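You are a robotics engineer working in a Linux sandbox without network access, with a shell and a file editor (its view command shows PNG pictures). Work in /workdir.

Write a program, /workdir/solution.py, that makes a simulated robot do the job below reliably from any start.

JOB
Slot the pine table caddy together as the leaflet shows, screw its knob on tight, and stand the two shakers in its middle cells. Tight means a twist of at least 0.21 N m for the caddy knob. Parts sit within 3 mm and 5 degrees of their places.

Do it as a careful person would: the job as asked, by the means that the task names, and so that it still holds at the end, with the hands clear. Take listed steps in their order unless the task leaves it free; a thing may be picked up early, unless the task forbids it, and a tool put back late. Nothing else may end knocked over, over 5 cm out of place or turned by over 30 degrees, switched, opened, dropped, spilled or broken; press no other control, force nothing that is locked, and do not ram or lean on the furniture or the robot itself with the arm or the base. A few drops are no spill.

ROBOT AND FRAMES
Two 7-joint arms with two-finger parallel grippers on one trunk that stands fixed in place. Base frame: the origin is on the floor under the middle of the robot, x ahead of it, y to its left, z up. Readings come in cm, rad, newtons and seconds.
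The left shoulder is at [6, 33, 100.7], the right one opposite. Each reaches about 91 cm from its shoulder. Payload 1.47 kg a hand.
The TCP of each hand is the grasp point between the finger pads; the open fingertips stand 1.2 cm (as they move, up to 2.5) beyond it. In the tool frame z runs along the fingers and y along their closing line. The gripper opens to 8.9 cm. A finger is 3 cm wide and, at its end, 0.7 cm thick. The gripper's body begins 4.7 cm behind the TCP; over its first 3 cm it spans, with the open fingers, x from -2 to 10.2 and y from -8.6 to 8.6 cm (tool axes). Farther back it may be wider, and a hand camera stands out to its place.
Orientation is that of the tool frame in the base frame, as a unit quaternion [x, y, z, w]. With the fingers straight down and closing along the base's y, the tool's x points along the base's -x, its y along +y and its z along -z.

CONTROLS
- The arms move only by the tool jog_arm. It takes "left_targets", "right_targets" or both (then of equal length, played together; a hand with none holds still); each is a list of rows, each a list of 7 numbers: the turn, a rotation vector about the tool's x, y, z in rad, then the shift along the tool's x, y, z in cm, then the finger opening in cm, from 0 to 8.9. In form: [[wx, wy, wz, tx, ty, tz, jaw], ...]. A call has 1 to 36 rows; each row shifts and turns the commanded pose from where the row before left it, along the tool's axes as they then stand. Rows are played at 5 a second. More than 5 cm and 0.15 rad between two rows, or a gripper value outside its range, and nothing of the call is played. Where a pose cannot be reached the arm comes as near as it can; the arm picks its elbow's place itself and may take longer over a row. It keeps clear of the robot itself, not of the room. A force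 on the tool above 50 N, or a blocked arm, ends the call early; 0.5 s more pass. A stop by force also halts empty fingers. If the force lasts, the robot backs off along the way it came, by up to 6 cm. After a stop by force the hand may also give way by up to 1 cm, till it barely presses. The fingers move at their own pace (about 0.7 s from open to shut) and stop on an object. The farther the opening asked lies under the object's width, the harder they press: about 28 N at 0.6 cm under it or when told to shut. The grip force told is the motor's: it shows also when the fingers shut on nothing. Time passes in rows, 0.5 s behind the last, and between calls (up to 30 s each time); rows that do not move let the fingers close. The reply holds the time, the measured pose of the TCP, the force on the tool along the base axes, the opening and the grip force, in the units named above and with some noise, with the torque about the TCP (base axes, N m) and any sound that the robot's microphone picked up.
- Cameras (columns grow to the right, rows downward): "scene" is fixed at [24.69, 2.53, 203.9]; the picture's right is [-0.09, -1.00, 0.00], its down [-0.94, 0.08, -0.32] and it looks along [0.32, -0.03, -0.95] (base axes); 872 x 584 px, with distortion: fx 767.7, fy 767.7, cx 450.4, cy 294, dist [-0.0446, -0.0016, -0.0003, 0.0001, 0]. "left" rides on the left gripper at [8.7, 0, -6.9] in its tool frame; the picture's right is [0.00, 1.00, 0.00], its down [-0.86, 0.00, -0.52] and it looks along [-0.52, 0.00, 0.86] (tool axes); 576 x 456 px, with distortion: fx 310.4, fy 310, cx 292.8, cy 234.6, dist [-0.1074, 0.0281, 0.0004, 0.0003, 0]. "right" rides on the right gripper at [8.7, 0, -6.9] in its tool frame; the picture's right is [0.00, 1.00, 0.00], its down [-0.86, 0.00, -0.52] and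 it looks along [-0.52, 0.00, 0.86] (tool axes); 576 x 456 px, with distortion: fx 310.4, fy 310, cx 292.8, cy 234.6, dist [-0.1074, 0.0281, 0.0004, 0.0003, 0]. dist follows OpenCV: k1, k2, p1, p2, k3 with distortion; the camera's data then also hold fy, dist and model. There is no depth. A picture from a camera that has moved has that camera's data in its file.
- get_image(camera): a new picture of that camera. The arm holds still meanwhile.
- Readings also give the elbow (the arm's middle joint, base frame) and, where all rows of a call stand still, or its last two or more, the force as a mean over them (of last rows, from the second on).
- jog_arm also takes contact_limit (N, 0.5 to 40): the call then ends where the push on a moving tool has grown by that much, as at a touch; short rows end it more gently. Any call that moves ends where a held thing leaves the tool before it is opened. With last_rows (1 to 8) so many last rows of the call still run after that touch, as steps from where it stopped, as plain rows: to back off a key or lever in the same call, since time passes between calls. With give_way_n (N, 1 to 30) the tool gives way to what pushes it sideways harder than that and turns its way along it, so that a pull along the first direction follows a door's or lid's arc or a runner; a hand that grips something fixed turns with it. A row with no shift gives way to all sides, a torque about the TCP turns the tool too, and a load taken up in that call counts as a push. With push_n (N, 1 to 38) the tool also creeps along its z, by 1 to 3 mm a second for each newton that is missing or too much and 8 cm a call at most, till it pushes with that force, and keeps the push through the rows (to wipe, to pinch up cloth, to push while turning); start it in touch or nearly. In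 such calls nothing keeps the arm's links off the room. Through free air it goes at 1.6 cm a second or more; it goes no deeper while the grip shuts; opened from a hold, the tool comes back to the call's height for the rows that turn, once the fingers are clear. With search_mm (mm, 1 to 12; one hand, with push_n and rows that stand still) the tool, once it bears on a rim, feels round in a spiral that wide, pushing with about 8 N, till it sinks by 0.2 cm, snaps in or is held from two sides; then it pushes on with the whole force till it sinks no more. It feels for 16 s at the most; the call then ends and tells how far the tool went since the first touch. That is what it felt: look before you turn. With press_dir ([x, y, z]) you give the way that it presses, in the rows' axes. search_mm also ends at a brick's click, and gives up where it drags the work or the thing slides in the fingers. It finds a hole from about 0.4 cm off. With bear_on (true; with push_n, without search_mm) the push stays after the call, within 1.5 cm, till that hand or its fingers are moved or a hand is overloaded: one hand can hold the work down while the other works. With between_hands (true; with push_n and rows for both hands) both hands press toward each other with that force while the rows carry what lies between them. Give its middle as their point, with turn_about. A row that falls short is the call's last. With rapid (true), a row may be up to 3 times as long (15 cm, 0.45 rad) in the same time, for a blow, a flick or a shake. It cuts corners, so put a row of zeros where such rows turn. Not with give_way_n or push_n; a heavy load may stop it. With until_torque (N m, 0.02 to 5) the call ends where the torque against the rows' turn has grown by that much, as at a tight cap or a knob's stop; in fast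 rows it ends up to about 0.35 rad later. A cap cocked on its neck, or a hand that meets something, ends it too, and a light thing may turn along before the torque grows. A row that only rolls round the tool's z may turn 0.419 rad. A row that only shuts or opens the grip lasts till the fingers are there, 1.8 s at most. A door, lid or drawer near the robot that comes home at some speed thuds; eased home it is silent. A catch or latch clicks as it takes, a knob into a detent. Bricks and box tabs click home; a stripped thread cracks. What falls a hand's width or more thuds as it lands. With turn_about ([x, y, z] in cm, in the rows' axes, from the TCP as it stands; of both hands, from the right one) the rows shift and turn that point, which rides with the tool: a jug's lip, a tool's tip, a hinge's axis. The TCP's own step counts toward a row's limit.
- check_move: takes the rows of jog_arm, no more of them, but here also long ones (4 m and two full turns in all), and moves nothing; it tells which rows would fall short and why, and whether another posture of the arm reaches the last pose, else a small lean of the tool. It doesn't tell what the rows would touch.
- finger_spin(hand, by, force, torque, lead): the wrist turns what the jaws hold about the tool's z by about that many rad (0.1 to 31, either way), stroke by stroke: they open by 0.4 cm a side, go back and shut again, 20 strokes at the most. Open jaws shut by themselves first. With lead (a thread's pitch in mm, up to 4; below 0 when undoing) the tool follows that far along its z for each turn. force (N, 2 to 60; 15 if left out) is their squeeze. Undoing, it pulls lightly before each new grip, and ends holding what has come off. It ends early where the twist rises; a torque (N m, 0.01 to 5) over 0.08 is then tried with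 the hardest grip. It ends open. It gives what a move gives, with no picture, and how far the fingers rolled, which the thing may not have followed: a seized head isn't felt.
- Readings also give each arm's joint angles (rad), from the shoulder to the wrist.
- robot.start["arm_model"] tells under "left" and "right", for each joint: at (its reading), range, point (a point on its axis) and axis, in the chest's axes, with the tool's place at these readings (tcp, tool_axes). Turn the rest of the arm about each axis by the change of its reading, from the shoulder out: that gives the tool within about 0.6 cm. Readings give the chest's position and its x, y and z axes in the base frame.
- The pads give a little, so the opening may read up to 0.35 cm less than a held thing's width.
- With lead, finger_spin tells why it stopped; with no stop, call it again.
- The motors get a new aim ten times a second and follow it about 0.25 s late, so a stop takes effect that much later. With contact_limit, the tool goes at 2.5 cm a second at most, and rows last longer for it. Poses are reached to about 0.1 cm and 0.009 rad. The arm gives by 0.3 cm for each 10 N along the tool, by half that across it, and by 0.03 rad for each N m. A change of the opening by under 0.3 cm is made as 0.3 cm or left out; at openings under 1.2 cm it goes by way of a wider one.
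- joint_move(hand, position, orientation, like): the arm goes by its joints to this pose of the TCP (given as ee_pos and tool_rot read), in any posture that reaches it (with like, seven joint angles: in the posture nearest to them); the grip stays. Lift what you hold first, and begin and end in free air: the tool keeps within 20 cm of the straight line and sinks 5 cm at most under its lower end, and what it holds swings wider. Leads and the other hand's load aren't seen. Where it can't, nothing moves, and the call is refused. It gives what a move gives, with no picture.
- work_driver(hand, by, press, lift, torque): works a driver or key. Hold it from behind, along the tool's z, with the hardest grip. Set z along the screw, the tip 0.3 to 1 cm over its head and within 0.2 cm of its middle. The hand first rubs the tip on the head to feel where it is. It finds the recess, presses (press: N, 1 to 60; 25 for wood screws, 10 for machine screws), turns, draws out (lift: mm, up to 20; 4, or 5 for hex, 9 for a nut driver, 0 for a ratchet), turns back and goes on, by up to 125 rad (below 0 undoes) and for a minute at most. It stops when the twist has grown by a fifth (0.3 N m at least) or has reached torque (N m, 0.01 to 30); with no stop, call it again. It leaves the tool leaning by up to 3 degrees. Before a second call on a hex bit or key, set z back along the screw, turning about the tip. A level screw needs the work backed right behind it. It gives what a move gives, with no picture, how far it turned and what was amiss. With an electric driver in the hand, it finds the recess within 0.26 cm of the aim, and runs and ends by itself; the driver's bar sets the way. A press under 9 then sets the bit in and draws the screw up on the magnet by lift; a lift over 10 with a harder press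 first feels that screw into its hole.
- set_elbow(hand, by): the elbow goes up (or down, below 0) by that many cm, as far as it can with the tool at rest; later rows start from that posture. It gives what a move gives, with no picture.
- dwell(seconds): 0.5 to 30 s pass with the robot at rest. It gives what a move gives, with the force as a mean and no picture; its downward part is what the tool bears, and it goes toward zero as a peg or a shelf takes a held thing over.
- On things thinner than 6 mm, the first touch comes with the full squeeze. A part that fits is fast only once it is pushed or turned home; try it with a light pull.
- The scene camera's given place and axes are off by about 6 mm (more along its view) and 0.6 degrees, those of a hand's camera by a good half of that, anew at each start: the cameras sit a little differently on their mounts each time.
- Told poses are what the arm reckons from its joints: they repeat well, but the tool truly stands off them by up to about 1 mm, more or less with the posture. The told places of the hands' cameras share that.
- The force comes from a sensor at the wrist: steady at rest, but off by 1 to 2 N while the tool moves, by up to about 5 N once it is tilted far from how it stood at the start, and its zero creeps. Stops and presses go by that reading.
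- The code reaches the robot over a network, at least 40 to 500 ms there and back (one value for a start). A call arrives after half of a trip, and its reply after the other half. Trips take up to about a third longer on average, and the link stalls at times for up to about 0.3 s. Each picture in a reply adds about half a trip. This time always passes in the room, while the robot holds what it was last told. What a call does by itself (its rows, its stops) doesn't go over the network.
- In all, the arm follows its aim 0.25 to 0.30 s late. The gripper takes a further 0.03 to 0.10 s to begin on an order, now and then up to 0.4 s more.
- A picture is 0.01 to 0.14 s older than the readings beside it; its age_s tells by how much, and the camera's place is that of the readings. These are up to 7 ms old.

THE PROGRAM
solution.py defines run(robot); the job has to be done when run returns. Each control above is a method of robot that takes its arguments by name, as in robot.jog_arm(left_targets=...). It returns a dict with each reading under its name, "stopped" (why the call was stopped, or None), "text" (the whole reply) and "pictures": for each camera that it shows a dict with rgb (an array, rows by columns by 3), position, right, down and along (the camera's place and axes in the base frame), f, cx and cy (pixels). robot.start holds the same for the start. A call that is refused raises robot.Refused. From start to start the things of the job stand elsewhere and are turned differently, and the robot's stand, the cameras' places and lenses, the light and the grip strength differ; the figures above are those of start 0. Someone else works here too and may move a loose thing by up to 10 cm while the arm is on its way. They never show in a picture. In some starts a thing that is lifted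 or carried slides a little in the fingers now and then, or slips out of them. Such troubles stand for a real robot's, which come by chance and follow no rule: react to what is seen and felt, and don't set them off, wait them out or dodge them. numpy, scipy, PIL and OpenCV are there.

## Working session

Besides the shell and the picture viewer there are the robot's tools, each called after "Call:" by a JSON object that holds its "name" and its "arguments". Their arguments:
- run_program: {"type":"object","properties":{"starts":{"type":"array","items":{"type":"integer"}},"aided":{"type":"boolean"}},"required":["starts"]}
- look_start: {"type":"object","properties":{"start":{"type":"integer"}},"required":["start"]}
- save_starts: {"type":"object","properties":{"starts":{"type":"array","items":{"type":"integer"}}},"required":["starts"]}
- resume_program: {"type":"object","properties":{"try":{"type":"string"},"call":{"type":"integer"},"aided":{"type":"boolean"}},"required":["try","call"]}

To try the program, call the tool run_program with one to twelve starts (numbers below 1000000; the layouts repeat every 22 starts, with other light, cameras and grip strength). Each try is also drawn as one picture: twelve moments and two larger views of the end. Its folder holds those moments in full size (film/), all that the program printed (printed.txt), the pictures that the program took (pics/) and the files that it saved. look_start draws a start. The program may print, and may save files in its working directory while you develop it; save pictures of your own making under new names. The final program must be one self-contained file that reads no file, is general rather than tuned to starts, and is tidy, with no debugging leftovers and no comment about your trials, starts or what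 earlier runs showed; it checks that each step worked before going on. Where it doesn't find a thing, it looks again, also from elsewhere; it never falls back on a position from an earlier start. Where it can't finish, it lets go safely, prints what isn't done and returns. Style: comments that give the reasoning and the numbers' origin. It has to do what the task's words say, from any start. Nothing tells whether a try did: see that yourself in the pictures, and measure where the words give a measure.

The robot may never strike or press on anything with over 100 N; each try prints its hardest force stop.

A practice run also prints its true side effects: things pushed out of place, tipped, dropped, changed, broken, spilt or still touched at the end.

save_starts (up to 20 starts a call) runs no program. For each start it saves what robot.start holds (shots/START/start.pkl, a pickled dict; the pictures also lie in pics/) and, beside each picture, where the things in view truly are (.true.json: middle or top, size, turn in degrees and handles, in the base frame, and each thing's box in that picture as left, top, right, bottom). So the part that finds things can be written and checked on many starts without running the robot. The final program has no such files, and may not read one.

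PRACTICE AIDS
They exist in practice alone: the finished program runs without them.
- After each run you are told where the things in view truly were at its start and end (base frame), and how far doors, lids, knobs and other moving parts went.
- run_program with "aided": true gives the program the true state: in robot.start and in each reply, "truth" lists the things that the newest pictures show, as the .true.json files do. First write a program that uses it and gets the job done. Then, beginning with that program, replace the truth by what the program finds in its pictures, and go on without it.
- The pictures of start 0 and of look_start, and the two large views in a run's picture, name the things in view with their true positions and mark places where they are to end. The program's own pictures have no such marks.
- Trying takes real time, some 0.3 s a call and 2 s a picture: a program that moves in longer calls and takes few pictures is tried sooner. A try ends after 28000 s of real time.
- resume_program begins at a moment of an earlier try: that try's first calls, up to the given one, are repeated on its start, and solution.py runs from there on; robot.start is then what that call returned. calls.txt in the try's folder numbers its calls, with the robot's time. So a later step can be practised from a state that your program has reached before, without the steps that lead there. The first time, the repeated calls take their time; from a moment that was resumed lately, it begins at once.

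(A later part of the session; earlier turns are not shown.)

```bash
cd /workdir; cat src/30_vision.py
```

```text
# ---------------------------------------------------------------- pictures

def sample(image, uv):
    """The image's values at sub-pixel places."""
    flat = uv.reshape(-1, 2).astype(np.float32)
    grid = np.pad(flat, ((0, -len(flat) % 256 + 256), (0, 0))).reshape(-1, 256, 2)
    values = cv2.remap(image, grid, None, cv2.INTER_LINEAR, borderMode=cv2.BORDER_REPLICATE)
    return values.reshape(-1, *image.shape[2:])[:len(flat)].reshape(uv.shape[:-1] + image.shape[2:])


def ramp(x, x0, x1):
    return np.clip((x - x0) / (x1 - x0), 0, 1)


def chroma(rgb):
    """Log ratios red/green and blue/green, which shadows hardly change."""
    log = np.log(cv2.GaussianBlur(rgb.astype(np.float32), (0, 0), 0.8) + 8)
    return log[..., 0] - log[..., 1], log[..., 2] - log[..., 1]


def white_balance(rgb):
    """Channel gains that bring the green cutting board to its usual colour."""
    u, v = chroma(rgb)
    green = (u < -0.08) & (v < -0.03) & (rgb[..., 1] > 50)
    if green.mean() < 0.02:
        return np.ones(3, np.float32)
    return (vec(125, 155, 132) / np.median(rgb[green], 0)).astype(np.float32)


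def classify(rgb):
    """Soft colour classes. Typical (u, v): cutting board (-.21, -.16), pine (.16...6, -.4...-.7),
    brass (.3, -1.35), the knob's wood (.6, -.47), steel, salt and racks (0, 0)."""
    u, v = chroma(rgb)
    bright = cv2.GaussianBlur(rgb.max(2).astype(np.float32), (0, 0), 0.8)
    grey = ramp(u, -0.17, -0.11) * ramp(u - 0.5 * v, 0.32, 0.2)
    return {"green": ramp(u, -0.07, -0.13) * ramp(v, 0.03, -0.03),
            "wood": ramp(u - 0.5 * v, 0.1, 0.25),
            "brass": ramp(-v - 1.2 * u, 0.3, 0.65),
            "red": ramp(u + 0.5 * v, 0.1, 0.26) * ramp(bright, 200, 150),
            "grey": grey,
            "spice": np.maximum(grey, ramp(bright, 110, 70)),
            "dark": ramp(bright, 110, 70)}


class View:
    """A picture with its camera: told pose, then the mount's error, then the arm's."""

    def __init__(self, picture, mount=None, blockers=()):
        self.rgb = np.asarray(picture["rgb"]).astype(np.float32)
        self.size = vec(self.rgb.shape[1], self.rgb.shape[0])
        self.focal = vec(picture["f"], picture.get("fy", picture["f"]))
        self.centre = vec(picture["cx"], picture["cy"])
        self.dist = np.array(picture.get("dist", np.zeros(5)), float)
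        u, _, v = np.linalg.svd(np.array([picture[k] for k in ("right", "down", "along")]).T)
        self.told = Frame(picture["position"], u @ v)
        self.mount, self.slack = mount or Frame(), Frame()
        self.blockers = list(blockers)
        self.gain, self._colours = white_balance(self.rgb), None
        smooth = cv2.GaussianBlur(self.rgb, (0, 0), 0.7)
        self.gx = cv2.Sobel(smooth, cv2.CV_32F, 1, 0, scale=1 / 8)
        self.gy = cv2.Sobel(smooth, cv2.CV_32F, 0, 1, scale=1 / 8)
        self.light = cv2.GaussianBlur(self.rgb.max(2), (0, 0), 4) + 30

    def colours(self):
        """How well each pixel fits each colour, from 0 to 1."""
        if self._colours is None:
            self._colours = classify(self.rgb * self.gain)
        return self._colours

    def camera(self):
        return self.told @ self.mount @ self.slack

    def project(self, points):
        p = self.camera().into(points)
        z = np.maximum(p[..., 2], 1e-3)
        x, y = np.clip(p[..., 0] / z, -2, 2), np.clip(p[..., 1] / z, -2, 2)
        k1, k2, p1, p2, k3 = self.dist
        r = x * x + y * y
        g = 1 + r * (k1 + r * (k2 + r * k3))
        return np.stack([x * g + 2 * p1 * x * y + p2 * (r + 2 * x * x),
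                         y * g + p1 * (r + 2 * y * y) + 2 * p2 * x * y], -1) * self.focal + self.centre

    def shows(self, points, bodies=(), border=4):
        """Whether each point is in the picture and hidden by no body and no hand."""
        uv = self.project(points)
        seen = ((uv > border) & (uv < self.size - 1 - border)).all(-1)
        seen &= self.camera().into(points)[:, 2] > 2
        for body in [*self.blockers, *bodies]:
            if seen.any():
                seen[seen] = ~body.hides(self.camera().t, points[seen])
        return seen


# ---------------------------------------------------------------- fitting edges

class Edges:
    """The visible edge points of some bodies in one view, and the picture across them."""

    def __init__(self, view, bodies, others, span):
        self.view, self.bodies = view, bodies
        eye = view.camera().t
        points, tangents = zip(*(body.edges(eye) for body in bodies))
        own = np.vstack([body.world().into(p) for body, p in zip(bodies, points)])
        owner = np.repeat(np.arange(len(bodies)), list(map(len, points)))
        points, tangents = np.vstack(points), np.vstack(tangents)
        uv = view.project(points)
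        way = (view.project(points + 0.01 * tangents) - uv) / 0.01
        scale = view.focal[0] / norm(points - eye, axis=1)
        keep = norm(way, axis=1) > 0.3 * scale     # not seen end on
        keep[keep] = view.shows(points[keep], list(dict.fromkeys([*bodies, *others])))
        keep[keep] = self._alone(uv[keep], unit(way[keep]), scale[keep])
        self.own, self.owner, self.uv = own[keep], owner[keep], uv[keep]
        way = unit(way[keep])
        self.normal = way[:, ::-1] * [1, -1]
        self.steps = np.arange(-span, span + 0.1, 0.5)
        self._scan(way)

    @staticmethod
    def _alone(uv, way, scale):
        """Parallel edges 0.6 to 2.5 px apart blur into one and would bias the fit."""
        alone = np.ones(len(uv), bool)
        if len(uv):
            i, j = cKDTree(uv).query_pairs(0.25 * min(scale.max(), 30) + 2.5, output_type="ndarray").T
            d = uv[j] - uv[i]
            across = np.abs(d[:, 0] * way[i, 1] - d[:, 1] * way[i, 0])
            clash = ((np.abs((way[i] * way[j]).sum(1)) > 0.97) & (across > 0.6) & (across < 2.5)
                     & (np.abs((d * way[i]).sum(1)) < 0.26 * scale[i]))
            alone[i[clash]] = alone[j[clash]] = False
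        return alone

    def _scan(self, way):
        view, n = self.view, self.normal
        line = self.uv[:, None] + self.steps[:, None] * n[:, None]
        gx, gy = (sum(sample(g, line + s * way[:, None]) for s in (-1, 1)) / 2
                  for g in (view.gx, view.gy))
        across = norm(gx * n[:, None, :1] + gy * n[:, None, 1:], axis=2)
        along = norm(gx * way[:, None, :1] + gy * way[:, None, 1:], axis=2)
        contrast = np.maximum(across - along, 0) / sample(view.light, line)
        # Saturating, so a faint edge of wood on wood counts nearly as much as a bright one.
        self.strength = contrast ** 2 / (contrast ** 2 + 0.03 ** 2)
        a, b, c = across[:, :-2], across[:, 1:-1], across[:, 2:]
        self.peak_strength = np.where((b > a) & (b >= c), self.strength[:, 1:-1], 0)
        self.peak_at = self.steps[1:-1] + 0.25 * np.clip((a - c) / np.minimum(a - 2 * b + c, -1e-6), -1, 1)

    def points(self):
        points = np.zeros_like(self.own)
        for i, body in enumerate(self.bodies):
            points[self.owner == i] = body.world().out(self.own[self.owner == i])
        return points

    def shift(self, points):
        """How far each edge point has moved across its edge since the scan (px)."""
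        return ((self.view.project(points) - self.uv) * self.normal).sum(1)

    def slopes(self, frames):
        """The shifts, and their derivatives by a nudge of each frame (6 columns a frame)."""
        view, points = self.view, self.points()
        shift = self.shift(points)
        g = np.stack([(self.shift(points + 0.01 * e) - shift) / 0.01 for e in np.eye(3)], 1)
        J = np.zeros((len(points), 6 * len(frames)))
        for k, frame in enumerate(frames):
            if frame is view.slack or frame is view.mount:
                pose, moves = view.camera(), -np.ones(len(points))
            else:
                riders = [i for i, b in enumerate(self.bodies) if frame in b.chain()]
                pose, moves = frame.world(), np.isin(self.owner, riders)
            if moves.any():
                turn = np.cross(points - pose.out(frame.pivot), g)
                J[:, 6 * k:6 * k + 6] = moves[:, None] * np.c_[g @ pose.R, turn @ pose.R]
        return shift, J

    def match(self, shift, blur):
        """Each point's soft match among the peaks near it: its miss (px) and its weight."""
        miss = self.peak_at - shift[:, None]
        w = self.peak_strength * np.exp(-0.5 * (miss / blur) ** 2)
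        total = w.sum(1)
        return (w * miss).sum(1) / (total + 1e-9), total / (total + 0.25)

    def agreement(self):
        """Each point's edge strength where the model puts it, from 0 to 1."""
        miss = self.peak_at - self.shift(self.points())[:, None]
        return (self.peak_strength * np.exp(-0.5 * (miss / 1.0) ** 2)).max(1, initial=0)


def sweep(views, bodies, others, frame, ranges, span=16):
    """Try a grid of nudges of one frame and keep the best; ranges: {axis: (half width, step)}."""
    axes = list(ranges)
    grids = [np.arange(-round(w / s), round(w / s) + 1) * s for w, s in ranges.values()]
    tries = np.array(list(itertools.product(*grids)))
    score = np.zeros(len(tries))
    for view in views:
        edges = Edges(view, bodies, others, span)
        shift, J = edges.slopes([frame])
        used = np.flatnonzero(np.abs(J).sum(1) > 0)
        if not len(used):
            continue
        used = used[::1 + len(used) // 500]
        ridge = cv2.GaussianBlur(edges.peak_strength[used].astype(np.float32), (13, 1), 2.0)
        ridge = np.pad(ridge, ((0, 0), (1, 1)))
        at = (shift[used] + tries @ J[used][:, axes].T - edges.steps[0]) * 2
        at = np.clip(np.rint(at), 0, ridge.shape[1] - 1).astype(int)
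        score += ridge[np.arange(len(used)), at].sum(1)
    d = np.zeros(6)
    d[axes] = tries[np.argmax(score - 1e-6 * np.abs(tries).sum(1))]
    frame.nudge(d)


def fit(views, bodies, others, free, blurs=(2.5, 1.5, 0.8), expected=None):
    """Adjust frames till the bodies' edges lie on the pictures' edges.

    free: {frame: six standard deviations (cm, rad) of its place and turn; 0 holds it}. A frame
    is drawn toward `expected[frame]`, else toward where it stood; a camera's error toward none.
    Returns {body: (mean agreement, number of points seen)}.
    """
    frames = list(free)
    sigma = np.concatenate([free[f] for f in frames] or [[]])
    active = sigma > 0
    cameras = [f for v in views for f in (v.mount, v.slack)]
    homes = [Frame() if f in cameras else Frame(f.t, f.R) for f in frames]
    homes = [(expected or {}).get(f, h) for f, h in zip(frames, homes)]
    for blur in blurs:
        scans = [Edges(v, bodies, others, 2.5 * blur + 2) for v in views]
        for _ in range(4 if frames else 0):
            off = np.concatenate([f.offset_from(h) for f, h in zip(frames, homes)])
            A, b = np.diag(sigma[active] ** -2.0), -off[active] / sigma[active] ** 2
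            for edges in scans:
                shift, J = edges.slopes(frames)
                miss, w = edges.match(shift, blur)
                # Neighbouring points share their errors, so each counts as good to about 1 px.
                J = J[:, active]
                A, b = A + J.T @ (w[:, None] * J), b + J.T @ (w * miss)
            step = np.zeros(len(sigma))
            step[active] = np.linalg.solve(A, b)
            for frame, d in zip(frames, step.reshape(-1, 6)):
                frame.nudge(d)
    owner = np.concatenate([e.owner for e in scans])
    agree = np.concatenate([e.agreement() for e in scans])
    return {body: (agree[owner == i].sum() / max(1, (owner == i).sum()), int((owner == i).sum()))
            for i, body in enumerate(bodies)}


def colour_match(views, body, others, unseen=0.0):
    """How well the body's worst coloured patch shows where the body is believed to be."""
    pose, scores = body.world(), []
    for colour, points, normals in body.patches:
        points, values = pose.out(points), []
        for view in views:
            p = points[(unit(view.camera().t - points) * (normals @ pose.R.T)).sum(1) > 0.35]
            p = p[view.shows(p, [b for b in others if b is not body])]
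            values += list(sample(view.colours()[colour], view.project(p)))
        if len(values) >= 4:
            scores.append(np.mean(values))
    return min(scores, default=unseen)


# ---------------------------------------------------------------- searching the table

class Plan:
    """A view redrawn from straight above, for any height, over the room the arms can reach."""

    CELL, BINS = 0.2, 12
    X, Y = np.arange(30, 105, CELL), np.arange(-80, 80, CELL)
    MARGIN = 76     # cells; no template reaches farther than 15 cm from its middle

    def __init__(self, view):
        self.view, self.levels, self.maps = view, {}, {}

    def level(self, z):
        """For each cell at this height: its pixel, and whether the picture shows it."""
        if z not in self.levels:
            grid = np.stack(np.broadcast_arrays(self.X[2::5, None], self.Y[None, 2::5], z), -1)
            seen = self.view.shows(grid.reshape(-1, 3), border=0).reshape(grid.shape[:2])
            uv, seen = (cv2.resize(m.astype(np.float32), None, fx=5, fy=5)
                        for m in (self.view.project(grid), seen))
            self.levels[z] = uv, seen > 0.9
        return self.levels[z]

    def warp(self, image, z):
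        return cv2.remap(image, self.level(z)[0], None, cv2.INTER_LINEAR)

    def map(self, z, what):
        """A colour class, or (by number) the edges that run in one of BINS directions; 0 to 255."""
        if (z, what) not in self.maps:
            if isinstance(what, str):
                made = {what: self.warp(self.view.colours()[what], z)}
            else:
                image = cv2.GaussianBlur(self.warp(self.view.rgb, z), (0, 0), 0.6)
                light = (self.warp(self.view.light, z) + 1) ** 2
                gy, gx = (cv2.Sobel(image, cv2.CV_32F, *d, scale=1 / 8) for d in ((1, 0), (0, 1)))
                xx, xy, yy = ((a * b) @ np.ones(3, np.float32) / light
                              for a, b in ((gx, gx), (gx, gy), (gy, gy)))
                made, energy = {}, xx + yy
                for k in range(self.BINS):
                    c, s = (float(f(k * np.pi / self.BINS)) for f in (np.cos, np.sin))
                    along = np.maximum(c * c * xx + 2 * c * s * xy + s * s * yy, 0)
                    made[k] = cv2.blur(np.maximum(energy - 6 * along, 0) / (energy + 0.05 ** 2), (3, 3))
            for key, values in made.items():
                self.maps[z, key] = (255 * values * self.level(z)[1]).astype(np.uint8)
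        return self.maps[z, what]

    def search(self, marks, yaws, count):
        """The best places for a template, as (score, Frame)."""
        m = self.MARGIN
        rows, cols = len(self.X) - m, len(self.Y) - m
        best = best_yaw = np.zeros(((rows - m + 1) // 2, (cols - m + 1) // 2), np.float32)
        for yaw in yaws:
            total, R = np.zeros_like(best), spin(yaw)
            for point, what, weight in marks:
                i, j = np.rint((R @ point)[:2] / self.CELL).astype(int)
                if not isinstance(what, str):
                    what = int(round((what + yaw) * self.BINS / np.pi)) % self.BINS
                total += np.float32(weight / 255) * self.map(round(point[2] * 2) / 2, what)[
                    m + i:rows + i:2, m + j:cols + j:2]
            best, best_yaw = np.maximum(best, total), np.where(total > best, yaw, best_yaw)
        found = []
        for _ in range(count):
            i, j = np.unravel_index(np.argmax(best), best.shape)
            place = Frame((self.X[m + 2 * i], self.Y[m + 2 * j], 0), spin(best_yaw[i, j]))
            found.append((best[i, j], place))
            best[max(i - 5, 0):i + 6, max(j - 5, 0):j + 6] = 0
        return found


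def template(bodies):
    """How bodies that stand about the origin look from above, as marks (point, what, weight):
    `what` is a colour or an edge's direction. Edges weigh 1 in all, colours 0.4."""
    eye, colours, points, tangents = vec(0, 0, 5000), [], [], []
    for body in bodies:
        pose = body.world()
        for shape in body.shapes:
            p, t = shape.edges(pose.into(eye))
            p, t = pose.out(p), t @ pose.R.T
            keep = (np.abs(t[:, 2]) < 0.8) & ~np.any([b.hides(eye, p) for b in bodies], 0)
            if isinstance(shape, Prism) and abs(pose.R[2]).max() > 0.999:
                keep &= p[:, 2] > p[:, 2].max() - 0.3   # only a face's upper edge always shows
            points.append(p[keep])
            tangents.append(t[keep])
        for colour, p, normals in body.patches:
            p = pose.out(p)[(normals @ pose.R.T)[:, 2] > 0.5]
            p = p[:: 1 + len(p) // 14]
            colours += [(q, colour, 1 / len(p)) for q in p]
    total = sum(weight for _, _, weight in colours)
    points, tangents = np.vstack(points), np.vstack(tangents)
    used = np.random.default_rng(0).permutation(len(points))[:110]
    return ([(q, colour, 0.4 * weight / total) for q, colour, weight in colours]
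            + [(points[i], heading(tangents[i]), 1 / len(used)) for i in used])


class Traces(Plan):
    """The edges in a view that no known thing accounts for, redrawn for one height."""

    def __init__(self, view, z, known):
        super().__init__(view)
        self.z, self.eye = z, view.camera().t
        points, tangents = map(np.vstack, zip(*(body.edges(self.eye) for body in known)))
        seen = view.shows(points, known)
        self.edges = np.array([self.map(z, k) for k in range(self.BINS)])
        explained = np.zeros_like(self.edges)
        for step, turn in itertools.product((-0.15, 0.15), (-1, 0, 1)):
            k, i, j = self.cells((points + step * tangents)[seen], tangents[seen])
            explained[(k + turn) % self.BINS, i, j] = 1
        for k in range(self.BINS):
            self.edges[k] *= 1 - cv2.dilate(explained[k], np.ones((4, 4)))
            self.maps[z, k] = self.edges[k]

    def slide(self, points, heights):
        """The points moved along their lines of sight to other heights."""
        ray = points - self.eye
        return self.eye + ray * (heights - self.eye[2]) / ray[..., 2:]

    def cells(self, points, tangents):
        """Where edge points show: the number of their direction, and their cell."""
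        flat = self.slide(points, self.z)
        way = heading(self.slide(points + 0.01 * tangents, self.z) - flat)
        i, j = (np.clip(np.rint((flat[..., k] - axis[0]) / self.CELL).astype(int), 0, len(axis) - 1)
                for k, axis in enumerate((self.X, self.Y)))
        return np.rint(way * self.BINS / np.pi).astype(int) % self.BINS, i, j

    def strength(self, points, tangents):
        """How well each set of edge points shows, from 0 to 1."""
        return self.edges[self.cells(points, tangents)].mean(-1) / 255


def straight_edges(traces, heights, allowed):
    """Straight edges in space, 11 cm long, that all views show; the best first, each as a Frame
    with x along it. An edge from one view is slid along its lines of sight to suit the others."""
    xs, found = np.linspace(-5.5, 5.5, 23), []
    pairs = np.array([p for p in itertools.product(heights, heights) if abs(p[0] - p[1]) < 8])
    for own in traces:
        marks = [(vec(x, 0, own.z), 0.0, 1 / len(xs)) for x in xs]
        for _, place in own.search(marks, np.arange(0, np.pi, 2 * DEG), 80):
            ends = own.slide(place.out([(xs[0], 0, own.z), (xs[-1], 0, own.z)]), pairs[..., None])
            middle, span = ends.mean(1), ends[:, 1] - ends[:, 0]
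            points = middle[:, None] + xs[:, None] / 11 * span[:, None]
            scores = allowed(middle) * sum(t.strength(points, span[:, None]) for t in traces)
            best = np.argmax(scores)
            found.append((scores[best], Frame(middle[best], swing(EX, unit(span[best])))))
    edges = []
    for score, edge in sorted(found, key=lambda hit: -hit[0]):
        ends = edge.out([-4 * EX, 4 * EX])
        if score and all(np.any(np.abs(e.into(ends)) > (12, 0.6, 1.0)) for e in edges):
            edges.append(edge)
    return edges


def board_along(edge, board, traces):
    """The best pose for a board that has this as a long edge of one face, as (score, pose)."""
    shape, (_, half, height) = board.shapes[0], board.high
    face = np.flatnonzero(shape.points[:, 1] > half - 0.01)[::3]
    shifts, best = np.arange(-8, 8.1, 0.3)[:, None] * EX, (-1, None)
    for z, roll in itertools.product((TAB * (board.shapes is SIDE_RAIL), height), range(0, 360, 12)):
        plane = edge @ Frame(R=rot(EX * roll * DEG)) @ Frame(-z * EZ)
        points = plane.out(shape.points[face] * [1, 0, 1] + shifts[:, None])
        facing = np.array([unit(t.eye - edge.t) @ plane.R[:, 1] for t in traces])
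        weights = np.minimum(np.abs(facing) / 0.4, 1)       # a face seen edge on tells nothing
        scores = sum(w * t.strength(points, shape.tangents[face] @ plane.R.T)
                     for w, t in zip(weights, traces)) / (weights.sum() + 0.5)
        if scores.max() > best[0]:
            behind = -np.sign(facing.sum()) * half * EY
            best = scores.max(), plane @ Frame(shifts[np.argmax(scores)] + behind)
    return best
```

```bash
cd /workdir; cat src/40_scene.py
```

```text
# ---------------------------------------------------------------- what is where

# How far a fit may move things, as standard deviations (cm, rad).
UPRIGHT = vec(0.5, 0.5, 0.15, 0, 0, 3 * DEG)
LOOSE = vec(0.5, 0.5, 0.5, 6 * DEG, 6 * DEG, 6 * DEG)
ARM_ERROR = vec(0.05, 0.05, 0.05, 0.001, 0.001, 0.001)
MOUNT_ERROR = vec(0.5, 0.5, 0.5, 0.01, 0.01, 0.01)
SHOWN = 0.3     # things that are there score 0.4 to 0.8 in a picture, look-alikes under 0.25


def is_turned(body):
    return isinstance(body.shapes[0], Turned)


def lean(body):
    return angle_between(body.world().R[:, 2], EZ)


def stands(body):
    return lean(body) < 25 * DEG


def lying(body, height):
    """A turned body on its side about the origin, its top toward x, on a face at this height.
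    The knob's bulb is thicker than its foot; a shaker's cap is thinner than its glass."""
    tilt, middle = (86, 1.42) if body.shapes is KNOB else (92, 1.9)
    R = rot(EY * tilt * DEG)
    return Frame(EZ * (height + middle) - R @ body.pivot, R)


class Scene:
    """The program's belief about the table, kept up to date from pictures."""

    def __init__(self):
        self.mat = Body("cutting board", MAT)
        # The leaflet leans back from just behind the cutting board; the hands stay out of there.
        steps = [block(x, 60, -45, 45, -2, z) for x, z in ((19, 6), (22, 14), (25, 27))]
        self.backdrop = Body("leaflet", steps, parent=self.mat)
        self.floor = new_floor()
        self.long_rack, long_boards = new_rack("long rack", 19, 15.6, [
            ("side rail", SIDE_RAIL, -6), ("side rail", SIDE_RAIL, 0), ("middle rail", MIDDLE_RAIL, 6)])
        self.short_rack, self.cross_boards = new_rack("short rack", 11, 19.2, [
            ("cross board", CROSS_BOARD, y) for y in (7.8, 2.6, -2.6, -7.8)])
        self.side_rails, self.middle_rail = long_boards[:2], long_boards[2]
        self.boards = long_boards + self.cross_boards
        self.knob = new_knob()
        self.shakers = [new_shaker(), new_shaker()]
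        self.known = []     # the bodies that have been found
        self.scores = {}    # for the last fit: {body: (agreement of its edges, points seen)}

    def top(self):
        """Height of the cutting board's top."""
        return self.mat.t[2]

    def support(self, point):
        """Height of what is under a point: the caddy's floor, the cutting board or the table."""
        on_mat, on_floor = ((np.abs(b.world().into(point)) < b.high)[:2].all() for b in (self.mat, self.floor))
        return self.top() + (FLOOR_THICK if on_floor else 0 if on_mat else -MAT_THICK)

    def family(self, body):
        """A body and all that rides with it."""
        return [b for b in dict.fromkeys([body, *self.boards, self.knob, *self.shakers])
                if body in b.chain()]

    def besides(self, bodies):
        return [b for b in self.known if b not in bodies]

    def forget(self, body):
        self.known = self.besides(self.family(body))

    def room(self, points, ignore=()):
        """Each point's distance from the table and all that is on it."""
        table = points[:, 2] - self.top() + MAT_THICK + 100 * (self.mat in ignore)
        bodies = [b for b in [*self.known, self.backdrop] if b not in ignore]
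        return np.min([table, *(body.distance(points) for body in bodies)], 0)

    def clearance(self, balls, ignore=()):
        return (self.room(balls[:, :3], ignore) - balls[:, 3]).min(initial=np.inf)

    # -- fitting

    def lay(self, body):
        """Give a lying turned body the height and slant at which it rests on what is under it."""
        pose, shape = body.world(), body.shapes[0]
        h = np.linspace(0.4, shape.h[-1] - 0.4, 15)
        drops = np.arange(1.5, -3.0, -0.04)
        centres = pose.out(h[:, None] * EZ)[:, None] + drops[:, None] * EZ
        room = self.room(centres.reshape(-1, 3), [body]).reshape(len(h), -1)
        touch = room < shape.radius(h)[:, None]
        touch[:, -1] = True
        z = centres[np.arange(len(h)), touch.argmax(1), 2]
        # It lies on the two points, one each side of its middle, that hold the middle highest.
        middle = body.pivot[2]
        slopes = [(z[i], (z[j] - z[i]) / (h[j] - h[i]), h[i]) for i in range(8) for j in range(8, 15)]
        height, slope = max((z0 + slope * (middle - h0), slope) for z0, slope, h0 in slopes)
        R = spin(heading(pose.R[:, 2])) @ rot(EY * np.arccos(np.clip(slope, -0.6, 0.6)))
        body.put(Frame(np.r_[body.middle()[:2], height] - R @ body.pivot, R))

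    def settle(self, body, views, wide=1.0):
        """Fit a body and what rides with it to the views; returns how well it shows (0 to 1)."""
        group = self.family(body)
        others, shift = self.besides(group), (wide, 0.125)
        if body.tipped:
            sweep(views, group, others, body, {0: shift, 1: shift, 2: shift}, 24)
            sweep(views, group, others, body, {k: (9 * DEG, 1.5 * DEG) for k in (3, 4, 5)})
            free = LOOSE
        elif stands(body):
            turn = {} if is_turned(body) else {5: (3 * DEG, 0.75 * DEG)}
            sweep(views, group, others, body, {0: shift, 1: shift, 2: (0.3, 0.3), **turn}, 24)
            free = UPRIGHT
        else:
            for _ in range(2):      # its own x axis points down
                self.lay(body)
                sweep(views, group, others, body, {1: shift, 2: shift, 3: (12 * DEG, 3 * DEG)}, 24)
            self.lay(body)
            free = vec(0.1, 0.5, 0.5, 6 * DEG, 1.5 * DEG, 0)
        self.adjust(views, group, {body: free})
        return self.judge(group, views)

    def adjust(self, views, bodies, free, blurs=(2, 1.2, 0.8)):
        """Fit the bodies to the views; those that ride with another keep within their play."""
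        riders = [b for b in bodies if b.home]
        self.scores = fit(views, bodies, self.known, {**{b: b.play for b in riders}, **free}, blurs,
                          {b: b.home for b in riders if b not in free})

    def judge(self, bodies, views):
        """One figure for the edges (of the last fit) and the colours of some bodies."""
        seen = sum(self.scores[b][1] for b in bodies)
        edges = sum(self.scores[b][0] * self.scores[b][1] for b in bodies) / (seen + 10)
        shown = [b for b in bodies if self.scores[b][1] > 0.1 * seen] or bodies
        return edges * ramp(np.mean([colour_match(views, b, self.known) for b in shown]), 0.15, 0.6)

    def calibrate(self, views):
        """Find the cameras' mounting errors: all views have to show the same rigid things."""
        roots = [self.mat, self.floor, self.long_rack, self.short_rack]
        bodies = sum(map(self.family, roots), [])
        for view in views:
            sweep([view], bodies, [], view.slack, {2: (1.2, 0.3), 3: (0.05, 0.005), 4: (0.05, 0.005)}, 24)
            fit([view], bodies, [], {view.slack: 2 * MOUNT_ERROR}, (3, 1.5))
        free = {**{v.mount: MOUNT_ERROR for v in views}, **{v.slack: ARM_ERROR for v in views},
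                **{b: UPRIGHT * [1, 1, 4, 1, 1, 1] for b in roots}}
        self.adjust(views, bodies, free, (1.5,))
        for view in views:
            view.slack.put(Frame())
        self.adjust(views, bodies, free)
        self.mat.t[2] = self.floor.t[2]     # the floor's edges are the sharper ones
        return self.judge(bodies[1:], views)

    # -- searching

    def find_mat(self, views):
        """The green rectangle; the height at which it has its true size is its height."""
        green = np.any([Plan(view).map(75.0, "green") > 127 for view in views], 0)
        mask = cv2.morphologyEx(green.astype(np.uint8), cv2.MORPH_OPEN, np.ones((3, 3)))
        # Things that stand on the board cut its green into pieces, so join these first.
        _, labels, stats, _ = cv2.connectedComponentsWithStats(cv2.dilate(mask, np.ones((15, 15))))
        if len(stats) < 2:
            return False
        i, j = np.nonzero(mask * (labels == 1 + np.argmax(stats[1:, cv2.CC_STAT_AREA])))
        corners = cv2.boxPoints(cv2.minAreaRect(np.c_[Plan.X[i], Plan.Y[j]].astype(np.float32)))
        short, long = sorted([corners[1] - corners[0], corners[2] - corners[1]], key=norm)
        scale = norm(short) / 33
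        if not (0.8 < scale < 1.25 and abs(norm(long) - 72) < 12):
            return False
        eye = np.mean([v.camera().t for v in views], 0)
        self.mat.put(Frame(eye + (np.r_[corners.mean(0), 75.0] - eye) / scale,
                           spin(wrap(heading(short), np.pi))))
        self.known = [self.mat]
        sweep(views, [self.mat], [], self.mat, {1: (2, 0.2), 2: (2.4, 0.2)})
        # The cameras aren't calibrated yet, so each view may be off by their mounting error.
        free = {self.mat: UPRIGHT * [4, 4, 20, 1, 1, 1], **{v.slack: MOUNT_ERROR for v in views}}
        return fit(views, [self.mat], [], free, (5, 3, 2, 1))[self.mat][0] > SHOWN

    def rests(self, body, fallen):
        """The ways a body may rest, each as (pose about the origin, yaws to try, whether aslant).
        What has fallen may also be on a rack, or in or on top of the caddy."""
        top, around = self.top(), np.arange(0, 2 * np.pi, 10 * DEG)
        if not is_turned(body):
            period = np.pi if body is not self.long_rack else 2 * np.pi
            return [(Frame(EZ * top), np.arange(0, period, 4 * DEG), False)]
        rests = [(Frame(EZ * (top + z)), [0.0], False) for z in (0, -MAT_THICK, FLOOR_THICK)[:2 + fallen]]
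        rests += [(lying(body, top + z), around, False) for z in (-MAT_THICK / 2, 1.8, 7)[:1 + 2 * fallen]]
        for tilt, z in itertools.product((30, 60, 120, 150) * fallen, (4, 7)):
            R = rot(EY * tilt * DEG)
            rests.append((Frame(EZ * (top + z) - R @ body.pivot, R), around, True))
        return rests

    def near_mat(self, points):
        x, y, _ = self.mat.into(points).T
        return (x > -24) & (x < 16.5) & (np.abs(y) < 62)

    def possible(self, body):
        """Whether the body would rest on something near the cutting board, and be in nothing."""
        pose, ignore = body.world(), [self.mat, self.backdrop, *self.family(body)]
        if body.tipped:
            rests = -0.6 < self.clearance(pose.carry(body.balls), ignore[1:]) < 0.8
        else:
            rests = not (is_turned(body) and stands(body)) or abs(pose.t[2] - self.support(pose.t)) < 0.8
        solid = np.vstack([body.balls, np.r_[body.pivot, 0.7]])
        return rests and self.near_mat(body.middle()) and self.clearance(pose.carry(solid), ignore) > -1.05

    def find(self, body, views, fallen=False):
        """Search the views for a body; the best few places are fitted. Returns how well it shows."""
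        before, best = body.world(), (SHOWN, None, False)
        body.home = None
        self.forget(body)
        for pose, tipped in self.lies(body, views) if body in self.boards else self.places(body, views, fallen):
            body.put(pose)
            body.tipped = tipped
            score = self.settle(body, views, 0.6 + 0.6 * fallen * is_turned(body))
            if score > best[0] and self.possible(body):
                best = score, body.world(), tipped
            if best[0] > 0.6:
                break
        score, pose, body.tipped = best
        body.put(pose or before)
        self.known += self.family(body) if pose else []
        return score if pose else 0.0

    def places(self, body, views, fallen):
        """Likely poses for a body, each with whether it is aslant: by templates seen from above."""
        rests, queue = self.rests(body, fallen), []
        hits = [[] for _ in rests]
        for plan in map(Plan, views):
            for (rest, yaws, _), found in zip(rests, hits):
                body.put(rest)
                found += plan.search(template(self.family(body)), yaws, 25)
        for (rest, _, body.tipped), found in zip(rests, hits):
            places = []
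            for score, place in sorted(found, key=lambda hit: -hit[0]):
                body.put(place @ rest)
                new = all(np.greater(place.apart(p), (1.0, 20 * DEG)).any() for p in places)
                if new and len(places) < 4 and (body.tipped and self.near_mat(body.t) or self.possible(body)):
                    queue.append((len(places) - score, body.world(), body.tipped))
                    places.append(place)
        return [entry[1:] for entry in sorted(queue, key=lambda entry: entry[0])[:20]]

    def lies(self, board, views):
        """Likely poses for a loose board, which may lie or lean in any way: first straight edges
        that nothing accounts for are sought, then its outline along them."""
        traces = [Traces(view, round(self.top()) + 3, self.known) for view in views]
        edges = straight_edges(traces, self.top() + np.arange(-0.6, 13, 0.4), self.near_mat)
        hits = [board_along(edge, board, traces) for edge in edges[:30]]
        return [(pose, True) for score, pose in sorted(hits, key=lambda hit: -hit[0])[:8] if score > 0.22]
```

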